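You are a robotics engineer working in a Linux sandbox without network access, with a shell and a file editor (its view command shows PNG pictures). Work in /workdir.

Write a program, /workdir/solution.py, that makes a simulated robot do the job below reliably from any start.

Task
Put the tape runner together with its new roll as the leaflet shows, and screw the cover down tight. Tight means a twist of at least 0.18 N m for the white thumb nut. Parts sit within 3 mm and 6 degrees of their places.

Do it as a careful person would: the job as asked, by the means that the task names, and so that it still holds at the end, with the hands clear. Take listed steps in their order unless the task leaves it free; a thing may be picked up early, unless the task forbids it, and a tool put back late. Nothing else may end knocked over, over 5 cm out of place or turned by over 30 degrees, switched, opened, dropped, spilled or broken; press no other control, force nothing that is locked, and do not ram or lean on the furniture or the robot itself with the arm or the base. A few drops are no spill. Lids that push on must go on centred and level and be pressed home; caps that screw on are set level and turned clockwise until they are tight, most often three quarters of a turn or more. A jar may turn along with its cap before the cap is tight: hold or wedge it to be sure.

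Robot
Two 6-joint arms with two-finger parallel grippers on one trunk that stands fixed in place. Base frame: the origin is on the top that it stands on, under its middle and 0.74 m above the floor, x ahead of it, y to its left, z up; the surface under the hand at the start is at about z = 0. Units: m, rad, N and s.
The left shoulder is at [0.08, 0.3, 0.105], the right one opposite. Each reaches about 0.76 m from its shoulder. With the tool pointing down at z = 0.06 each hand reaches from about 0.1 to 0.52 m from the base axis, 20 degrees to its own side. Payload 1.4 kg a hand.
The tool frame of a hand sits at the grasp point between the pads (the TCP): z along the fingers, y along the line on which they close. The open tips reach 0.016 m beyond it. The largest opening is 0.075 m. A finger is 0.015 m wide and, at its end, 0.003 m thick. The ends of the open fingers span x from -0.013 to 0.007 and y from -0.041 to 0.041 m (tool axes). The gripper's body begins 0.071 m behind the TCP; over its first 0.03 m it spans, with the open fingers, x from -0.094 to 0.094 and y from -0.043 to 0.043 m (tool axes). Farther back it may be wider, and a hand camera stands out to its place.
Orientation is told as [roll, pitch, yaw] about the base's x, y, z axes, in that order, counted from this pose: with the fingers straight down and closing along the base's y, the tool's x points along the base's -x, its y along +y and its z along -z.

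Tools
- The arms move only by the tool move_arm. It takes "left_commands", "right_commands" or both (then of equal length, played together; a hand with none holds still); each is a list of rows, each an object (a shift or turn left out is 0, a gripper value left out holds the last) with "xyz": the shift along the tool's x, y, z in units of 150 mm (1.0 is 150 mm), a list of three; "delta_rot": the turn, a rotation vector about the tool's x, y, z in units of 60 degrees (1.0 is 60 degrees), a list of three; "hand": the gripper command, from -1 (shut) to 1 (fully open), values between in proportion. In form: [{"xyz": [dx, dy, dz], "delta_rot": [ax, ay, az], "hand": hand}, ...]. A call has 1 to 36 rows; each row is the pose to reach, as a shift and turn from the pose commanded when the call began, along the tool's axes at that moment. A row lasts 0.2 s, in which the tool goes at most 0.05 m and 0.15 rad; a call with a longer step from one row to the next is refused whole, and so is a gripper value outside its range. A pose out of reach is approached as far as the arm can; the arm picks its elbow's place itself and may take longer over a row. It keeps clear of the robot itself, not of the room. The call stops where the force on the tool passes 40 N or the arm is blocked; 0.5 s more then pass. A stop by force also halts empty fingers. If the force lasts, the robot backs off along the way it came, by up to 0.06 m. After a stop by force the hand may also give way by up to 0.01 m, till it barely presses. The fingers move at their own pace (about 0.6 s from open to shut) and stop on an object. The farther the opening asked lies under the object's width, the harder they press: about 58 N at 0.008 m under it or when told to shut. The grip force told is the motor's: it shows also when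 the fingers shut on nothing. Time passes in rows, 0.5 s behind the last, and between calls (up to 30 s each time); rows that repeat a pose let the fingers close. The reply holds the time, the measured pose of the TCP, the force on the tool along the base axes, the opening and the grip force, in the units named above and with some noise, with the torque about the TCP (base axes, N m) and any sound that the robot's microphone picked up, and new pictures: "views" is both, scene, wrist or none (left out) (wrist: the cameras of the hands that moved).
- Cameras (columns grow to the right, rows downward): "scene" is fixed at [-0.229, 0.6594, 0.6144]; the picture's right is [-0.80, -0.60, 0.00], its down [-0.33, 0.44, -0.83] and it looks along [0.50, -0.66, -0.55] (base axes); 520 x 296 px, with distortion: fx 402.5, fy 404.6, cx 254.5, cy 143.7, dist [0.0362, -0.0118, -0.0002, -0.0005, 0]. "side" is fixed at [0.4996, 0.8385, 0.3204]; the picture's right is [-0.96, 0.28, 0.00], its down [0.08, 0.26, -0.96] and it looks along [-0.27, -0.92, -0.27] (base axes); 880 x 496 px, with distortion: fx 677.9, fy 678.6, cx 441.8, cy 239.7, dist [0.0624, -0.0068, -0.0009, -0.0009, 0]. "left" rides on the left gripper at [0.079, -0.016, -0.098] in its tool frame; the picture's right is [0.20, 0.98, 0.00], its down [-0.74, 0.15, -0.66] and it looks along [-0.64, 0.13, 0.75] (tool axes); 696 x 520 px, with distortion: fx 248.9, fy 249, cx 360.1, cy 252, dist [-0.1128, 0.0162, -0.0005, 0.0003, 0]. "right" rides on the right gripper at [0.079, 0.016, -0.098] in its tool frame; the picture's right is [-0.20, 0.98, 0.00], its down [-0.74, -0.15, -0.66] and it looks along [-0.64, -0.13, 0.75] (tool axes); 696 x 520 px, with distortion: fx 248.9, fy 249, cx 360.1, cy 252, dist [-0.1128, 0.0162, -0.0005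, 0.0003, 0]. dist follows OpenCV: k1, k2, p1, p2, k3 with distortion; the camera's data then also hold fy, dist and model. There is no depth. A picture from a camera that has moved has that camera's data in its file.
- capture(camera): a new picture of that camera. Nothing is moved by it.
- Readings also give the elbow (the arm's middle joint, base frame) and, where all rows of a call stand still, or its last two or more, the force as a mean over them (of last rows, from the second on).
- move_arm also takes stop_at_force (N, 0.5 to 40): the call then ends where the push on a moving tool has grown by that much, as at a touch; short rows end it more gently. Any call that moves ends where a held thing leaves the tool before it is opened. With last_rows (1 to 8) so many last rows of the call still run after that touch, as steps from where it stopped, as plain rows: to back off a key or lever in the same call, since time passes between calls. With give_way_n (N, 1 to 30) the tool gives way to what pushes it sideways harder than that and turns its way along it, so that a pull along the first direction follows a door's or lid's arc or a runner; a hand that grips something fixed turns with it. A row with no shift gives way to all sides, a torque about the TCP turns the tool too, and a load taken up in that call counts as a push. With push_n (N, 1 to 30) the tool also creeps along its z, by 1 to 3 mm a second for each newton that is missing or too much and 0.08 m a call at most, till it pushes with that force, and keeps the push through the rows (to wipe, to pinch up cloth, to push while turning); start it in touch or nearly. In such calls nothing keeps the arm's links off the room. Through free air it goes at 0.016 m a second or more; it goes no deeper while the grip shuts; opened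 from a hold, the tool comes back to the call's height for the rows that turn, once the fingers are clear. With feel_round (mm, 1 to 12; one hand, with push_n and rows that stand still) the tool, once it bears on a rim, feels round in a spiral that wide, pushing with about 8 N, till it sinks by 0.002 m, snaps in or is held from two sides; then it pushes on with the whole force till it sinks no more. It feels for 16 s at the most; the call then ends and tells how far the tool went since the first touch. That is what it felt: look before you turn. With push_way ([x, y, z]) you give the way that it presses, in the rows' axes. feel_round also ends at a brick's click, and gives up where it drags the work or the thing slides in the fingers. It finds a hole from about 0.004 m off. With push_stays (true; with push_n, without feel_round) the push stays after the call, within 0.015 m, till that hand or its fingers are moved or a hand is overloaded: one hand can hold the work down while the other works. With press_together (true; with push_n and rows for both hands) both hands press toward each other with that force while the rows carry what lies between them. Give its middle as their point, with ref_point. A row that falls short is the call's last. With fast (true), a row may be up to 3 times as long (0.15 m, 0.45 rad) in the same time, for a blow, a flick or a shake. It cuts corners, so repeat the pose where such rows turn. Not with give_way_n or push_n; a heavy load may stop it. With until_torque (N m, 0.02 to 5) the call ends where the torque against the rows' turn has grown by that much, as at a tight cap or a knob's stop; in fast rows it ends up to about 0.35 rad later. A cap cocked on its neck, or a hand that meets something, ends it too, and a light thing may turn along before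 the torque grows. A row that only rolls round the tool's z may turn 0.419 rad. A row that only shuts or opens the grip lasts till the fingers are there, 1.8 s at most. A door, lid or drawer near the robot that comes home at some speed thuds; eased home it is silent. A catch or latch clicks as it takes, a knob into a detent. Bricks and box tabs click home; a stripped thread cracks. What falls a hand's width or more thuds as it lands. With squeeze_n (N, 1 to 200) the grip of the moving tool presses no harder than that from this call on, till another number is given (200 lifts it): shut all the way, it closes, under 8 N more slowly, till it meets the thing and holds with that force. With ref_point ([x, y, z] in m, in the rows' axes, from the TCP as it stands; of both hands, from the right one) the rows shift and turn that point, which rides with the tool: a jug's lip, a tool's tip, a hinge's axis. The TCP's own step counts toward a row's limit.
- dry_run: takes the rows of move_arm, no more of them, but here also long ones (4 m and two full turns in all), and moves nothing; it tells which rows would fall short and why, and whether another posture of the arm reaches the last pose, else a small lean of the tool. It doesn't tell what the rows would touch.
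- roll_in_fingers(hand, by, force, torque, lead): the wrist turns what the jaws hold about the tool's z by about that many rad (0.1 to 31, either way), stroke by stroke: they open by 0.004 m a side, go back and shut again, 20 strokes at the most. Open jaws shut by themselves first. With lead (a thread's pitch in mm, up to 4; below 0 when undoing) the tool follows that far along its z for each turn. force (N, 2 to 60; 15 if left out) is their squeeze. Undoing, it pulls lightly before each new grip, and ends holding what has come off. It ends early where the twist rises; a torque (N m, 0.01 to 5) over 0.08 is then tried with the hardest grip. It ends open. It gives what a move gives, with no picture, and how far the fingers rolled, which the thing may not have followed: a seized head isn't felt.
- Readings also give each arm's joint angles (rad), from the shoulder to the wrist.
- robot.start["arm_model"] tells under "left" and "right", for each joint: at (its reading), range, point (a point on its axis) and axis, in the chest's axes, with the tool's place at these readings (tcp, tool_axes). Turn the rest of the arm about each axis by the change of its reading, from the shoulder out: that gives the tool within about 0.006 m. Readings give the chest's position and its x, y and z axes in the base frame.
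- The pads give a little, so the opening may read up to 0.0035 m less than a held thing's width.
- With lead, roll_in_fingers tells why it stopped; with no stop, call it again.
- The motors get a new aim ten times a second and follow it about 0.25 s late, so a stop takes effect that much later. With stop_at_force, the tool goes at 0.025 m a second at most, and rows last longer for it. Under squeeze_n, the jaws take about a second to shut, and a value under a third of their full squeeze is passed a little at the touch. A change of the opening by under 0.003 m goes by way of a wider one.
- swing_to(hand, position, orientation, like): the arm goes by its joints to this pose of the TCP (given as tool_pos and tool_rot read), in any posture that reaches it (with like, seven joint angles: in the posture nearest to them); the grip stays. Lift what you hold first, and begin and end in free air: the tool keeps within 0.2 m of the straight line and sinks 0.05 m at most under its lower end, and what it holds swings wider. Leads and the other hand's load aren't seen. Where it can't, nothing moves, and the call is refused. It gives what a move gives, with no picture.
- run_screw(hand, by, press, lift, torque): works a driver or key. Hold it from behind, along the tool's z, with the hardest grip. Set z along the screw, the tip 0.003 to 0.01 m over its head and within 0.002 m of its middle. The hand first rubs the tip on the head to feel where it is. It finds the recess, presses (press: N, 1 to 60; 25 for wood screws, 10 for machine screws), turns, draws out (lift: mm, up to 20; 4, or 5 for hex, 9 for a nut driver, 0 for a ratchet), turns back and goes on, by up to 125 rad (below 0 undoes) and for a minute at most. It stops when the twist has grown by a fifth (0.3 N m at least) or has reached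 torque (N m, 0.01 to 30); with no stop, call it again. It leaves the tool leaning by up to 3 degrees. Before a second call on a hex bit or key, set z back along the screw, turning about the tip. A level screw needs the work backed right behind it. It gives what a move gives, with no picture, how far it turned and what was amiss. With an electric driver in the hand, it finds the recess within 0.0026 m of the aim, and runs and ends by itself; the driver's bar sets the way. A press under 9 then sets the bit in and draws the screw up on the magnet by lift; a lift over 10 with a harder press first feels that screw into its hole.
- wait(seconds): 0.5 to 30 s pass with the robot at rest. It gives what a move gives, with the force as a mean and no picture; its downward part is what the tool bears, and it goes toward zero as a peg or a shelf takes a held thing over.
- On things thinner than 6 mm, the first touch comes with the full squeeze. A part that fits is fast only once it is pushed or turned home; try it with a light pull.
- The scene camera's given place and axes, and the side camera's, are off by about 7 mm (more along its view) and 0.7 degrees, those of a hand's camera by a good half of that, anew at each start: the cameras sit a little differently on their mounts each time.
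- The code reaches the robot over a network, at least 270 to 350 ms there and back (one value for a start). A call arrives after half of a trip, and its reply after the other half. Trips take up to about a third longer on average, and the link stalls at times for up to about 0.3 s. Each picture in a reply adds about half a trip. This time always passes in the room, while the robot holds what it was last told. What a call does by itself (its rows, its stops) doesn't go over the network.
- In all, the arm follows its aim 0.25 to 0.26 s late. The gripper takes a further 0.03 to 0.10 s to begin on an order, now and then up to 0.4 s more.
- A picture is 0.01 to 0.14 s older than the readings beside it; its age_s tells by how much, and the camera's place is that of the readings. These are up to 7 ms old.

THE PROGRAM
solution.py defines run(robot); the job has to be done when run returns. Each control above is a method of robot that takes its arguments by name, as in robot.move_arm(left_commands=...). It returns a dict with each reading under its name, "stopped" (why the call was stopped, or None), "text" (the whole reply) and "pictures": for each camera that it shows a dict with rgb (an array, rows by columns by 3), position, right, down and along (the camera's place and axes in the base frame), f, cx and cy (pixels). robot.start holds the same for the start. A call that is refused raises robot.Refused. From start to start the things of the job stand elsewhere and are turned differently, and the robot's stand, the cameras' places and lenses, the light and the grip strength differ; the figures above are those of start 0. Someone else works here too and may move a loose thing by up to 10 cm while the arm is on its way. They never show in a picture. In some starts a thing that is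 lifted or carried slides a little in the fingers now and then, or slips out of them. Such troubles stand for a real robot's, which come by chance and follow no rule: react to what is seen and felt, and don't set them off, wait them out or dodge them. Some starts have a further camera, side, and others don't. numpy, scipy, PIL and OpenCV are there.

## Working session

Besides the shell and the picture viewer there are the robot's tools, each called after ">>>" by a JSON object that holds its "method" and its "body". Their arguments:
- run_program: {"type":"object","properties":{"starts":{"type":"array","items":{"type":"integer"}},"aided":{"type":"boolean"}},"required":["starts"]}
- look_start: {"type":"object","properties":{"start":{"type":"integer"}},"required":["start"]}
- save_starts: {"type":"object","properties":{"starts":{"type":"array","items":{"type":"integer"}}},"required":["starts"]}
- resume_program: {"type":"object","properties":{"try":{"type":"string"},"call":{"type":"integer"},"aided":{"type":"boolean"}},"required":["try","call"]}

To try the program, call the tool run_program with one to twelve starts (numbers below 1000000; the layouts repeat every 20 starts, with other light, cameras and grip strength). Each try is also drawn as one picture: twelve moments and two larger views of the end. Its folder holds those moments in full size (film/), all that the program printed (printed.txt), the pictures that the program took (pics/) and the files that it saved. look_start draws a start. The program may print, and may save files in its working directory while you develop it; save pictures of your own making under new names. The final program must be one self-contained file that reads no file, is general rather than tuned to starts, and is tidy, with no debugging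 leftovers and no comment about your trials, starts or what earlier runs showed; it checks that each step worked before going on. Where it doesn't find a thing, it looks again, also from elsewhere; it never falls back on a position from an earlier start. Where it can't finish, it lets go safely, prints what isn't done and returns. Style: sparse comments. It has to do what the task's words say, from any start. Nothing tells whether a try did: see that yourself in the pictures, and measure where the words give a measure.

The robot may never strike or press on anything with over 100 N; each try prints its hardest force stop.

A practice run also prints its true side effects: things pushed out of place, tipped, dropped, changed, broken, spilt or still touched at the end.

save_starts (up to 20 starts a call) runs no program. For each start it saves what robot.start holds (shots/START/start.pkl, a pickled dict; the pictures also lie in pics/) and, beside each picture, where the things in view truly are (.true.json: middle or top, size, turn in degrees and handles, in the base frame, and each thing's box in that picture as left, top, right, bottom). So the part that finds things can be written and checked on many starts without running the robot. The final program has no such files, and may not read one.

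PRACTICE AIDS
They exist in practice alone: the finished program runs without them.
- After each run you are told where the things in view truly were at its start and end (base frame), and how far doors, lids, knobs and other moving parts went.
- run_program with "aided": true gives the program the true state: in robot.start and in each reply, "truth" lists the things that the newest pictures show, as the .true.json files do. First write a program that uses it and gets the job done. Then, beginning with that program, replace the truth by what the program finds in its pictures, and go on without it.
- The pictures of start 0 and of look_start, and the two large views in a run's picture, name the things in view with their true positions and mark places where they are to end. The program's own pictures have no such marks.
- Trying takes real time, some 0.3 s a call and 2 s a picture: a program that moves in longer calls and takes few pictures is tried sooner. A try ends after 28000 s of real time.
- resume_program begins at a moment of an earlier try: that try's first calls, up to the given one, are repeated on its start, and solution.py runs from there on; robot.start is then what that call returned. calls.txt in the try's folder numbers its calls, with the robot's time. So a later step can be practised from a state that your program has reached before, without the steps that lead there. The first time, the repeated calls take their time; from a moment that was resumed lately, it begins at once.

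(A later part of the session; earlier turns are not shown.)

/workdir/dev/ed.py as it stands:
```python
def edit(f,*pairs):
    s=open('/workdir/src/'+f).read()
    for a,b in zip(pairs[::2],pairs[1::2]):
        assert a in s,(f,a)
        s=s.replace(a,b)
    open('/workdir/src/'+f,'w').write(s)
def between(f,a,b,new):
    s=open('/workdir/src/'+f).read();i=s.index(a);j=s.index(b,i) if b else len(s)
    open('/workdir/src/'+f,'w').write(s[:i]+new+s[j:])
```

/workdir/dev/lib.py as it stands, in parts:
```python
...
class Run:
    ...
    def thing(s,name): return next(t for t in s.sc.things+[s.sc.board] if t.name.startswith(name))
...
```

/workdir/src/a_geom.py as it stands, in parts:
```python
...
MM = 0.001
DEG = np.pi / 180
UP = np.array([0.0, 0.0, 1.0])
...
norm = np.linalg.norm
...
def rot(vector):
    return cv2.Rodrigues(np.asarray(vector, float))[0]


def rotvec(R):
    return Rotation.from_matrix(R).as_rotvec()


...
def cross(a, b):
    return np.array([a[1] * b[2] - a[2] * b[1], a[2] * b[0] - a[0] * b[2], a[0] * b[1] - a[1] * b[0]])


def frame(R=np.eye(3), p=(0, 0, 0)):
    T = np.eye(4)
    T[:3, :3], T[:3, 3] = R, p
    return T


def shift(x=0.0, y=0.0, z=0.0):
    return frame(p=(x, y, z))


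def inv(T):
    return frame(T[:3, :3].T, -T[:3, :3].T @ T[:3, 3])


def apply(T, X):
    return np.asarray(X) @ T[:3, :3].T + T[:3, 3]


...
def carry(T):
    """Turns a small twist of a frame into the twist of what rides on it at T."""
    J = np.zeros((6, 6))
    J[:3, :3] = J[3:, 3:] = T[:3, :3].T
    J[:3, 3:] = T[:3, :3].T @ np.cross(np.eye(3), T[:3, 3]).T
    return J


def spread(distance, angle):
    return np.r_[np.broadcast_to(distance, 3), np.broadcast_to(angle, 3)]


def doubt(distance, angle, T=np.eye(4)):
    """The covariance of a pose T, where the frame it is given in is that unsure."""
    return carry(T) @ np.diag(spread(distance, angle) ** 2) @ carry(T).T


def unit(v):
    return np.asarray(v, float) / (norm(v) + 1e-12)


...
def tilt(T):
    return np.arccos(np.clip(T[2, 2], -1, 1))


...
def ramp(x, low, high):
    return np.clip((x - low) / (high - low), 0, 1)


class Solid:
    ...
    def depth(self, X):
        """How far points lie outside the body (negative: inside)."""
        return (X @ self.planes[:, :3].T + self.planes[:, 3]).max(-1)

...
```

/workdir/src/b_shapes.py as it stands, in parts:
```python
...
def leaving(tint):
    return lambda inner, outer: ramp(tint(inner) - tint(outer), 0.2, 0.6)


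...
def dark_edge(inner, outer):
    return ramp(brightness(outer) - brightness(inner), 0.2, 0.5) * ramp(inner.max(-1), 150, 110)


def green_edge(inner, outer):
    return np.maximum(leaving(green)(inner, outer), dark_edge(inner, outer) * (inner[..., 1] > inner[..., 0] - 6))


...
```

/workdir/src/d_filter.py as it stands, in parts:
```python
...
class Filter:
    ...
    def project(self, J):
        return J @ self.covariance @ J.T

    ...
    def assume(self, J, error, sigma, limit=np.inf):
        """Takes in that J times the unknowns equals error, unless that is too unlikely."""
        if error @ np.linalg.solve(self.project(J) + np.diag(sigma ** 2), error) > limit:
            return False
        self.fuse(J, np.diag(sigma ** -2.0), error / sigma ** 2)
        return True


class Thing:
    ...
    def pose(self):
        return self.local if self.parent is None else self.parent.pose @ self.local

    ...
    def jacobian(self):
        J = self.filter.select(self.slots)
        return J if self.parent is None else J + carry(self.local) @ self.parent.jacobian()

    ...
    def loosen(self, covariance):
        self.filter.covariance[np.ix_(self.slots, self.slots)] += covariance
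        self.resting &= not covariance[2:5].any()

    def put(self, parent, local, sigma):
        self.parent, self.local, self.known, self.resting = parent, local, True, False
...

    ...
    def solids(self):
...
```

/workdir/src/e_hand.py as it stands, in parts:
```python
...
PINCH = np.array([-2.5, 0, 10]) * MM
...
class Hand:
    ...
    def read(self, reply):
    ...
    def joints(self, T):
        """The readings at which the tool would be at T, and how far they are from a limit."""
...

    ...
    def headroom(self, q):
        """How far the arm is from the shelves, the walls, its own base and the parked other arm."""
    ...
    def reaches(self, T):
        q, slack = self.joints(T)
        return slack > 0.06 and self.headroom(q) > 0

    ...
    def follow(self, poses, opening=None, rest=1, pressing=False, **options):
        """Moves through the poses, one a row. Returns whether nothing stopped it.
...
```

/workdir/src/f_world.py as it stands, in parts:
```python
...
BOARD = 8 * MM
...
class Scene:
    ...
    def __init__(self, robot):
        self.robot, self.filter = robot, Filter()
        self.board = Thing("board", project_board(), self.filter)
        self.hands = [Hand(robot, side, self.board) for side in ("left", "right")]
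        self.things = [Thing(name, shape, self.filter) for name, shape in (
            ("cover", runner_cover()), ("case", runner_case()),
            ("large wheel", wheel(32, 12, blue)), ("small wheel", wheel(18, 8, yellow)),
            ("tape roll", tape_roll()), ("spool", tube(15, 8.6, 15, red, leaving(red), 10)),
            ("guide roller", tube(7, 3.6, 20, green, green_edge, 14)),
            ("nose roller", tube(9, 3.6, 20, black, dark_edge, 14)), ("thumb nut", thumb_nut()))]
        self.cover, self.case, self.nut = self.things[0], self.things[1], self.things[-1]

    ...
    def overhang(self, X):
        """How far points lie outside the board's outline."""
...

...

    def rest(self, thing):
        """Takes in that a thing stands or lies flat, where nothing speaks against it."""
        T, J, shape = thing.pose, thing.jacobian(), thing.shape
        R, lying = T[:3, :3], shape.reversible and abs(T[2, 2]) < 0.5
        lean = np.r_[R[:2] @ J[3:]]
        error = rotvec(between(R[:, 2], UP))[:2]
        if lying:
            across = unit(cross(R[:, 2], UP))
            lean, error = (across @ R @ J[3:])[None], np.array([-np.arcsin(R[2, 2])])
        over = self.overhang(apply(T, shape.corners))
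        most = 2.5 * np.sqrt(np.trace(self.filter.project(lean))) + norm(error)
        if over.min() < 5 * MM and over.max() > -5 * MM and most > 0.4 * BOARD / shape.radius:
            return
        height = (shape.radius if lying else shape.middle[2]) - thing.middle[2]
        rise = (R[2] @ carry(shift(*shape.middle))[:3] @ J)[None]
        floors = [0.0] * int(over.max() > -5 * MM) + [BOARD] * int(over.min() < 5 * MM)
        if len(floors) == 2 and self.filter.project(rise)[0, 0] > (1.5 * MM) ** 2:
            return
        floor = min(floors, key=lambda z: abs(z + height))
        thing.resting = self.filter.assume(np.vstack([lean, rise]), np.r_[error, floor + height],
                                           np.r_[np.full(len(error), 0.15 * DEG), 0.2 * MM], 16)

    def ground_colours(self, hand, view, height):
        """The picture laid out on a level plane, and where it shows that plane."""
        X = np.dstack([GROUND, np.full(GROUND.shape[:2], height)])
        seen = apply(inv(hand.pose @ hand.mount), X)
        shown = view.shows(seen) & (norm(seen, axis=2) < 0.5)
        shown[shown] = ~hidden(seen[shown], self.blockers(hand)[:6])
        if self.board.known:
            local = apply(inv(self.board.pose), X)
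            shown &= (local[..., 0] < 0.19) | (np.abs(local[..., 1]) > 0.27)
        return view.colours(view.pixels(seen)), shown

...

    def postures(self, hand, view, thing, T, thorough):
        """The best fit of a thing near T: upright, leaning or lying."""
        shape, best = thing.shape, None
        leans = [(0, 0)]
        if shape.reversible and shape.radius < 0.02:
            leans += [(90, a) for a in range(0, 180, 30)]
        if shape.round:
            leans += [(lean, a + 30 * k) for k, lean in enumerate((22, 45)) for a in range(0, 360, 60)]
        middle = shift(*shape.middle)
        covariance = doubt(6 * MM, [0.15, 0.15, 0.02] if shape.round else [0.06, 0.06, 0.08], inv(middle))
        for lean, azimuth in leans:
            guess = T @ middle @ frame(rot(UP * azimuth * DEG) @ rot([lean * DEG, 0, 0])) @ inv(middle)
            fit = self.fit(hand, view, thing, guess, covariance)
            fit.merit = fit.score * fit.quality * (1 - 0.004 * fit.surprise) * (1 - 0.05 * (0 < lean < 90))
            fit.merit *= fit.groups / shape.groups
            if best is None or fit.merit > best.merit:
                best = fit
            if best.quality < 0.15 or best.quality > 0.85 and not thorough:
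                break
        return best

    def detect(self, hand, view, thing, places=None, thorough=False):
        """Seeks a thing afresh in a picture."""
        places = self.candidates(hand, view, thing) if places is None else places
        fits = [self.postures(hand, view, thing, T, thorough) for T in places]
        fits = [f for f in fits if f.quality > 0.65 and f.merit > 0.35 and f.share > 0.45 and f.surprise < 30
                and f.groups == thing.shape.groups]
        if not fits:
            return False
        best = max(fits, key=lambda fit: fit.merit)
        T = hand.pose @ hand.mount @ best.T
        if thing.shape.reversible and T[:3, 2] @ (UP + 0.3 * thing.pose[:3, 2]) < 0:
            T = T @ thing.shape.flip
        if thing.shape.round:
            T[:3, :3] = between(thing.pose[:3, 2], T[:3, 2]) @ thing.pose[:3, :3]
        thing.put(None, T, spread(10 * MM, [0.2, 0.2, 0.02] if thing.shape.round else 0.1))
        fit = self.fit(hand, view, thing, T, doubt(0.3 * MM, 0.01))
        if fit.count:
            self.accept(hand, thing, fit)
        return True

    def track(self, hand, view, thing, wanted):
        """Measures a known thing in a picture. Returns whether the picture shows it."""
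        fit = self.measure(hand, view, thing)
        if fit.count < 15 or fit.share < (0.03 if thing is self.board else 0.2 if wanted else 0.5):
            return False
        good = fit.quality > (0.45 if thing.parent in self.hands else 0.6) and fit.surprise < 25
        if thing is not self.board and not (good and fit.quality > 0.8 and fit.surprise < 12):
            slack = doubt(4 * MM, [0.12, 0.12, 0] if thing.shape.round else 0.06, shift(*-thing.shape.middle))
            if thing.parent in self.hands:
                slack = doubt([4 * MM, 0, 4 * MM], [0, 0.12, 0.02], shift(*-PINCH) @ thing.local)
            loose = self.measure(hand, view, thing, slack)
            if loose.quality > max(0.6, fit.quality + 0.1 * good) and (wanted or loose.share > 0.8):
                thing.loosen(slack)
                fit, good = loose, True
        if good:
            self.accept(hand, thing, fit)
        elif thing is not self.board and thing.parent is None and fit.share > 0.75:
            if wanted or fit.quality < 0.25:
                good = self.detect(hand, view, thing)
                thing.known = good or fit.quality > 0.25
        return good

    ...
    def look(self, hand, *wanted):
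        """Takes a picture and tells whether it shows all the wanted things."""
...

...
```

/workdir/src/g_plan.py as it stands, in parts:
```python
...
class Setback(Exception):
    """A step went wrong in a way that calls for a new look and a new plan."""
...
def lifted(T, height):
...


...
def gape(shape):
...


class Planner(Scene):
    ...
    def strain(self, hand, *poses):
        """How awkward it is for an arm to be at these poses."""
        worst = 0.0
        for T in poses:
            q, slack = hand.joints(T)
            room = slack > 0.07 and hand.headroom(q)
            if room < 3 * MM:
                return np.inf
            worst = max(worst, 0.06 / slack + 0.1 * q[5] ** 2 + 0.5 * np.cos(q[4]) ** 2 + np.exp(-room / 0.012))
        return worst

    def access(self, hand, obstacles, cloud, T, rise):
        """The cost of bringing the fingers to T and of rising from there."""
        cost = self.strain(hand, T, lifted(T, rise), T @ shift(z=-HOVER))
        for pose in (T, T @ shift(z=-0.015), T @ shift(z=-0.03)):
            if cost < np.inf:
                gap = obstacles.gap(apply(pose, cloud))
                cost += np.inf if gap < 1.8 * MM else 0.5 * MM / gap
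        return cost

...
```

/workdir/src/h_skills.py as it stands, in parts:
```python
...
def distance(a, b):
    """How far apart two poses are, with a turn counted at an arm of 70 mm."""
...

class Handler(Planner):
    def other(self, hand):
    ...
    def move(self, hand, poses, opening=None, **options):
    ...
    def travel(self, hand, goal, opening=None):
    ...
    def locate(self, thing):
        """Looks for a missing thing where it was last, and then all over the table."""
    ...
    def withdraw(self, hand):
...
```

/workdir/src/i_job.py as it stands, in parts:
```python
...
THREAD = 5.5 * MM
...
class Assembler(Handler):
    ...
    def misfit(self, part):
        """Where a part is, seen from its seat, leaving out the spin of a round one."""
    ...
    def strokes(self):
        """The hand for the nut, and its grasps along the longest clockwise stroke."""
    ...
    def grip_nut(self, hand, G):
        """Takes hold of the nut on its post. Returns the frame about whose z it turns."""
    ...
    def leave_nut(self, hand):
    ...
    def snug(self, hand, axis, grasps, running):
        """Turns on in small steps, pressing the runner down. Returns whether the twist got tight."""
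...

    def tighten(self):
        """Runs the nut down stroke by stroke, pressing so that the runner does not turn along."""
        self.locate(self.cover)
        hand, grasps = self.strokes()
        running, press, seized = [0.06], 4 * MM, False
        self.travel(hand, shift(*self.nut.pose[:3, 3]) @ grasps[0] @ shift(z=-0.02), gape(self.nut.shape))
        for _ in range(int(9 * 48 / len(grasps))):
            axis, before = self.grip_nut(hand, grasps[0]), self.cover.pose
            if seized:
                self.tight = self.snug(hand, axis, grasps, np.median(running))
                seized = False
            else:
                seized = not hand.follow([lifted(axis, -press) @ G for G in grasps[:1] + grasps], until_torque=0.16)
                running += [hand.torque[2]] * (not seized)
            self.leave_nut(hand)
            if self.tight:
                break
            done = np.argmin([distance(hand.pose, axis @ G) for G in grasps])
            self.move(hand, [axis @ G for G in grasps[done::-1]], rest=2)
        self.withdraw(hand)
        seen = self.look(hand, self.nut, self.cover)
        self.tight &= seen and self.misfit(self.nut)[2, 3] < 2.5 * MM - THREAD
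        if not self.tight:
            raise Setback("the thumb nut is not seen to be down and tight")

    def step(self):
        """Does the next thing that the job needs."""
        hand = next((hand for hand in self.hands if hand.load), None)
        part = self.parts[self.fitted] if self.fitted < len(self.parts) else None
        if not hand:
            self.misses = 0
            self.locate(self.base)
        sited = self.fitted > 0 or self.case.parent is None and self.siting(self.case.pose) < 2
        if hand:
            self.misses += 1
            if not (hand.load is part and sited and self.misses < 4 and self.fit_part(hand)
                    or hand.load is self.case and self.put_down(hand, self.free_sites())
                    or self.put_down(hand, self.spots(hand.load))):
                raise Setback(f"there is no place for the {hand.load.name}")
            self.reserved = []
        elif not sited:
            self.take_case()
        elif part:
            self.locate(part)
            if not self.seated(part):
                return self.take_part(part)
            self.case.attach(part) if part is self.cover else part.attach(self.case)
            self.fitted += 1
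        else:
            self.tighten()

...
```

View /tmp/a.png

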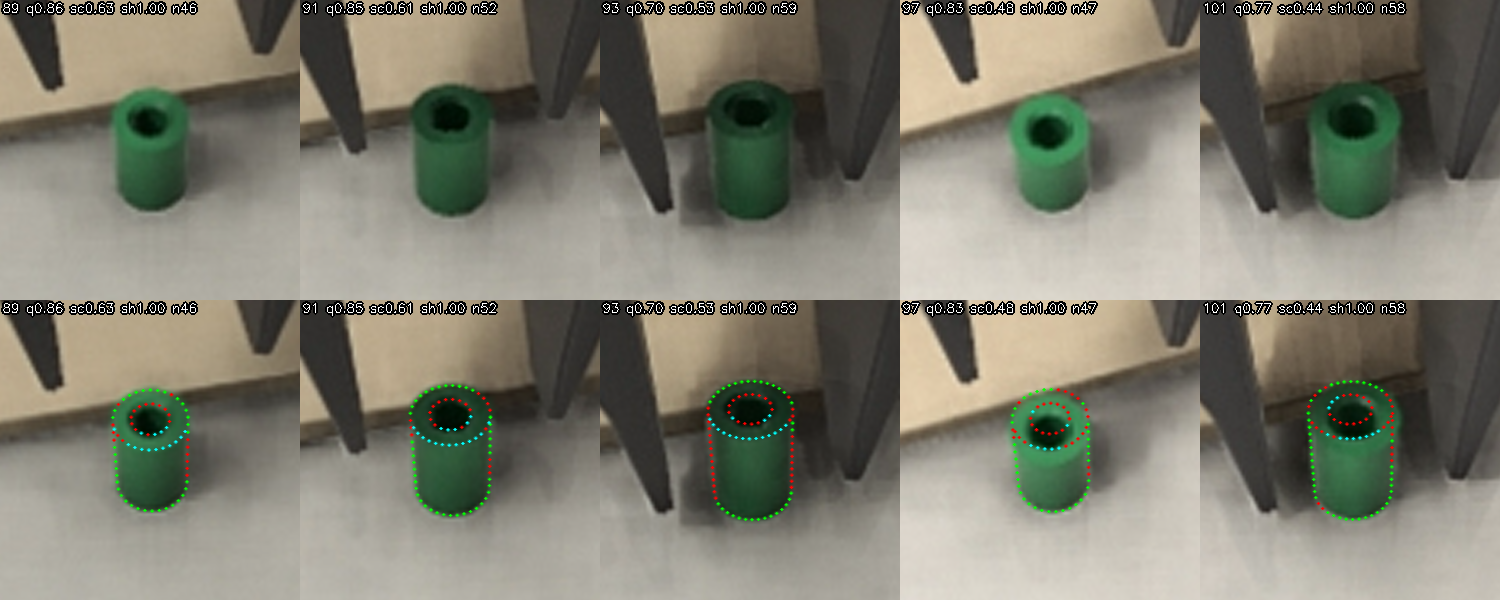

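```bash
cd /workdir; export OMP_NUM_THREADS=1; python - <<'E'
exec(open('dev/ed.py').read())
edit('b_shapes.py','''    return np.maximum(leaving(green)(inner, outer), dark_edge(inner, outer) * (inner[..., 1] > inner[..., 0] - 6))''',
'''    shaded = dark_edge(inner, outer) * ramp(inner[..., 1] - inner[..., 0], -4, 8)
    return np.maximum(leaving(green)(inner, outer), 0.6 * shaded)''')
edit('f_world.py','green_edge, 14)','green_edge, 15)','dark_edge, 14)','dark_edge, 15)')
between('f_world.py','    def rest(self','    def ground_colours(','''    def propped(self, thing, T):
        """Whether a thing at T could lean on the board's edge or on a neighbour."""
        place, reach = apply(T, thing.shape.middle), thing.shape.radius + 6 * MM
        if thing.shape.round:
            edge = abs(self.overhang(place)) < reach
        else:
            edge = abs(np.sign(self.overhang(apply(T, thing.shape.corners))[:, None] + [-5 * MM, 5 * MM]).mean()) < 1
        return edge or any(solid.depth(apply(inv(X), place)) < reach for other in self.things
                           if other.known and other is not thing and other.parent not in self.hands
                           for X, solid in other.solids())

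    def rest(self, thing):
        """Takes in that a thing stands or lies flat, or else that its lowest corner is on the ground."""
        T, J, shape = thing.pose, thing.jacobian(), thing.shape
        R, lying = T[:3, :3], shape.reversible and abs(T[2, 2]) < 0.5
        lean, error = R[:2] @ J[3:], rotvec(between(R[:, 2], UP))[:2]
        if lying:
            lean, error = (unit(cross(R[:, 2], UP)) @ R @ J[3:])[None], np.array([-np.arcsin(R[2, 2])])
        corners = apply(T, shape.corners)
        over = self.overhang(corners)
        floors = [0.0] * int(over.max() > -5 * MM) + [BOARD] * int(over.min() < 5 * MM)

        def rise(point):
            return (R[2] @ carry(shift(*point))[:3] @ J)[None]

        most = 2.5 * np.sqrt(np.trace(self.filter.project(lean))) + norm(error)
        if len(floors) == 2 and self.filter.project(rise(shape.middle))[0, 0] > (1.5 * MM) ** 2:
            return
        if len(floors) == 1 or most < 0.4 * BOARD / shape.radius:
            height = (shape.radius if lying else shape.middle[2]) - thing.middle[2]
            sink = min(np.add(floors, height), key=abs)
            thing.resting = self.filter.assume(np.vstack([lean, rise(shape.middle)]), np.r_[error, sink],
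                                               np.r_[np.full(len(error), 0.15 * DEG), 0.2 * MM], 16)
        if not thing.resting:
            low = corners[:, 2].argmin()
            sink = min(np.subtract(floors, corners[low, 2]), key=abs)
            self.filter.assume(rise(shape.corners[low]), np.array([sink]), np.array([0.7 * MM]), 9)

''')
between('f_world.py','    def postures(','    def detect(','''    def postures(self, hand, view, thing, T, thorough):
        """The best fit of a thing near T: upright, lying or, where something may prop it, leaning."""
        shape, middle, best = thing.shape, shift(*thing.shape.middle), None
        guesses = [(0, 0, [0.015, 0.015, 0.02 if shape.round else 0.08])]
        if shape.reversible and shape.radius < 0.02:
            guesses += [(90, azimuth, [0.03, 0.2, 0.02]) for azimuth in range(0, 180, 30)]
        if self.propped(thing, T):
            free = [0.15, 0.15, 0.02] if shape.round else [0.06, 0.06, 0.08]
            guesses.insert(1, (0, 0, free))
            for k, lean in enumerate((22, 45, 72) if shape.round else ()):
                guesses += [(lean, azimuth + 30 * k, free) for azimuth in range(0, 360, 60)]
        for lean, azimuth, turn in guesses:
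            guess = T @ middle @ frame(rot(UP * azimuth * DEG) @ rot([lean * DEG, 0, 0])) @ inv(middle)
            fit = self.fit(hand, view, thing, guess, doubt(6 * MM, turn, inv(middle)))
            fit.merit = fit.score * fit.quality * (1 - 0.004 * fit.surprise) * (1 - 0.06 * (turn[0] > 0.05))
            fit.merit *= fit.groups / shape.groups
            fit.turn = turn
            if best is None or fit.merit > best.merit:
                best = fit
            if best.quality < 0.15 or best.quality > 0.85 and not thorough and turn[0] > 0.05:
                break
        return best

''')
edit('f_world.py','''        thing.put(None, T, spread(10 * MM, [0.2, 0.2, 0.02] if thing.shape.round else 0.1))
''','''        turn = 0.2 if self.propped(thing, T) or tilt(T) > 45 * DEG else 0.03
        thing.put(None, T, spread(10 * MM, [turn, turn, 0.02 if thing.shape.round else 0.1]))
''','''            fit.turn = turn
''','',
'''            slack = doubt(4 * MM, [0.12, 0.12, 0] if thing.shape.round else 0.06, shift(*-thing.shape.middle))
            if thing.parent in self.hands:
                slack = doubt([4 * MM, 0, 4 * MM], [0, 0.12, 0.02], shift(*-PINCH) @ thing.local)
''','''            slack = self.slack(thing)
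''',
'''    def track(self''','''    def slack(self, thing):
        """The covariance of a slip in the fingers, or of a push across the table."""
        T, shape = thing.pose, thing.shape
        if thing.parent in self.hands:
            return doubt([4 * MM, 0, 4 * MM], [0, 0.12, 0.02], shift(*-PINCH) @ thing.local)
        turn = 0.12 if shape.round else 0.06
        if self.propped(thing, T):
            return doubt(4 * MM, [turn, turn, 0.06 * (not shape.round)], shift(*-shape.middle))
        yaw = turn * (not shape.round or tilt(T) > 45 * DEG)
        return doubt([4 * MM, 4 * MM, 0], [0, 0, yaw], shift(*-thing.middle) @ T)

    def track(self''')
edit('d_filter.py','self.resting &= not covariance[2:5].any()','self.resting &= np.trace(covariance[3:5, 3:5]) < 1e-4')
edit('e_hand.py','return slack > 0.06 and self.headroom(q) > 0','return slack > 0.035 and self.headroom(q) > 0')
edit('g_plan.py','''        """How awkward it is for an arm to be at these poses."""
        worst = 0.0
        for T in poses:
            q, slack = hand.joints(T)
            room = slack > 0.07 and hand.headroom(q)
            if room < 3 * MM:
                return np.inf
''','''        """How awkward it is for an arm to be at these poses. Plans keep a margin for the grasp to come."""
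        worst, margin = 0.0, hand.load is None
        for T in poses:
            q, slack = hand.joints(T)
            room = slack > 0.04 + 0.04 * margin and hand.headroom(q)
            if room <= 4 * MM * margin:
                return np.inf
''','''                cost += np.inf if gap < 1.8 * MM else 0.5 * MM / gap''','''                cost += np.inf if gap < (-0.5 if hand.load else 1.8) * MM else 0.5 * MM / max(gap, 0.3 * MM)''')
between('i_job.py','    def tighten(','    def step(','''    def nut_down(self):
        return self.misfit(self.nut)[2, 3] < 2.2 * MM - THREAD

    def tighten(self):
        """Runs the nut down stroke by stroke, pressing so that the runner does not turn along."""
        self.locate(self.cover)
        hand, grasps = self.strokes()
        running, seized = [0.06], self.nut_down()
        self.travel(hand, shift(*self.nut.pose[:3, 3]) @ grasps[0] @ shift(z=-0.02), gape(self.nut.shape))
        for _ in range(11 * 48 // (len(grasps) - 1)):
            axis = self.grip_nut(hand, grasps[0])
            if seized and self.nut_down():
                self.tight, seized = self.snug(hand, axis, grasps, np.median(running)), False
            else:
                hand.follow([lifted(axis, -4 * MM) @ G for G in grasps[:1] + grasps], until_torque=0.25)
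                seized = hand.stopped or hand.torque[2] - np.median(running) > 0.12
                running += [hand.torque[2]] * (not seized)
            self.leave_nut(hand)
            if self.tight:
                break
            done = np.argmin([distance(hand.pose, axis @ G) for G in grasps])
            self.move(hand, [axis @ G for G in grasps[done::-1]], rest=2)
        self.withdraw(hand)
        self.tight &= self.look(hand, self.nut, self.cover) and self.nut_down()
        if not self.tight:
            raise Setback("the thumb nut is not seen to be down and tight")

''')
E
cat dev/t_survey.py | head -40; dev/build.sh dev
```

```text
from lib import *
import sys,json,time
np.set_printoptions(precision=1,suppress=True,linewidth=200)
def one(s,verbose=False,use=(0,2)):
    l=load(7,s);st=dict(l[0][2]);sc=Scene(Stub(st));shots=[];t0=time.time()
    T=json.load(open(f'/workdir/shots/{s%20}/pics/000_scene.true.json'))['things']
    for k,h in enumerate(sc.hands):
        v=View(pic(st['pictures'][h.side]));h.calibrate(v)
        own=[(h,l[1+6*k+2*i][2],View(pic(l[2+6*k+2*i][2]['pictures'][h.side]))) for i in use]
        shots+=own[:1]+[(h,st,v)]+own[1:]
    ok=sc.find_board(shots);ims=[]
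    sc.hands[1].read(st)
    for h,r,v in shots:
        h.read(r);seen=sc.study(h,v,seek=True)
        if verbose: ims.append(overlay(sc,h,v));print([t.name for t in seen])
    d={t.name:t.middle-tru(T,t.name)['centre'] for t in sc.things+[sc.board] if t.known}
    m=np.median(list(d.values()),0);m[2]=0
    print(s,ok,'%.0fs'%(time.time()-t0),(m*1000)[:2],'|'.join(f"{t.name[:5]} "+(f"{norm(d[t.name][:2]-m[:2])*1000:.0f},{d[t.name][2]*1000:.0f} t{tilt(t.pose)/DEG:.0f}/{tru(T,t.name)['tilt']}{'r'*t.resting}" if t.known else '---') for t in sc.things+[sc.board]))
    if verbose: save(tile(ims,3))
if len(sys.argv)>1: one(int(sys.argv[1]),True)
else:
    for s in (24,29,35,31,34,27,28,21,36,33,20,26): one(s)
2117 solution.py
```

```bash
cd /workdir; ls; ls src dev; wc -l src/*
```

```text
__pycache__
dev
pics
runs
shots
solution.py
src
start0
summ.py
dev:
arms.py
base.py
build.sh
cam.py
case.pkl
case2.pkl
clk.py
ed.py
fing.pkl
fitarm.py
fitcase.py
fitcase2.py
fitfing.py
fitparts.py
kin.py
lib.py
nut.py
rec.py
shelf.py
shelf2.py
t_det.py
t_survey.py
vis.py
x1.py
x2.py
x3.py
x4.py
x5.py
x6.py
x7.py

src:
a_geom.py
b_shapes.py
c_view.py
d_filter.py
e_hand.py
f_world.py
g_plan.py
h_skills.py
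i_job.py
z_run.py
  221 src/a_geom.py
  237 src/b_shapes.py
  219 src/c_view.py
   94 src/d_filter.py
  192 src/e_hand.py
  285 src/f_world.py
  295 src/g_plan.py
  180 src/h_skills.py
  265 src/i_job.py
   21 src/z_run.py
 2009 total
```

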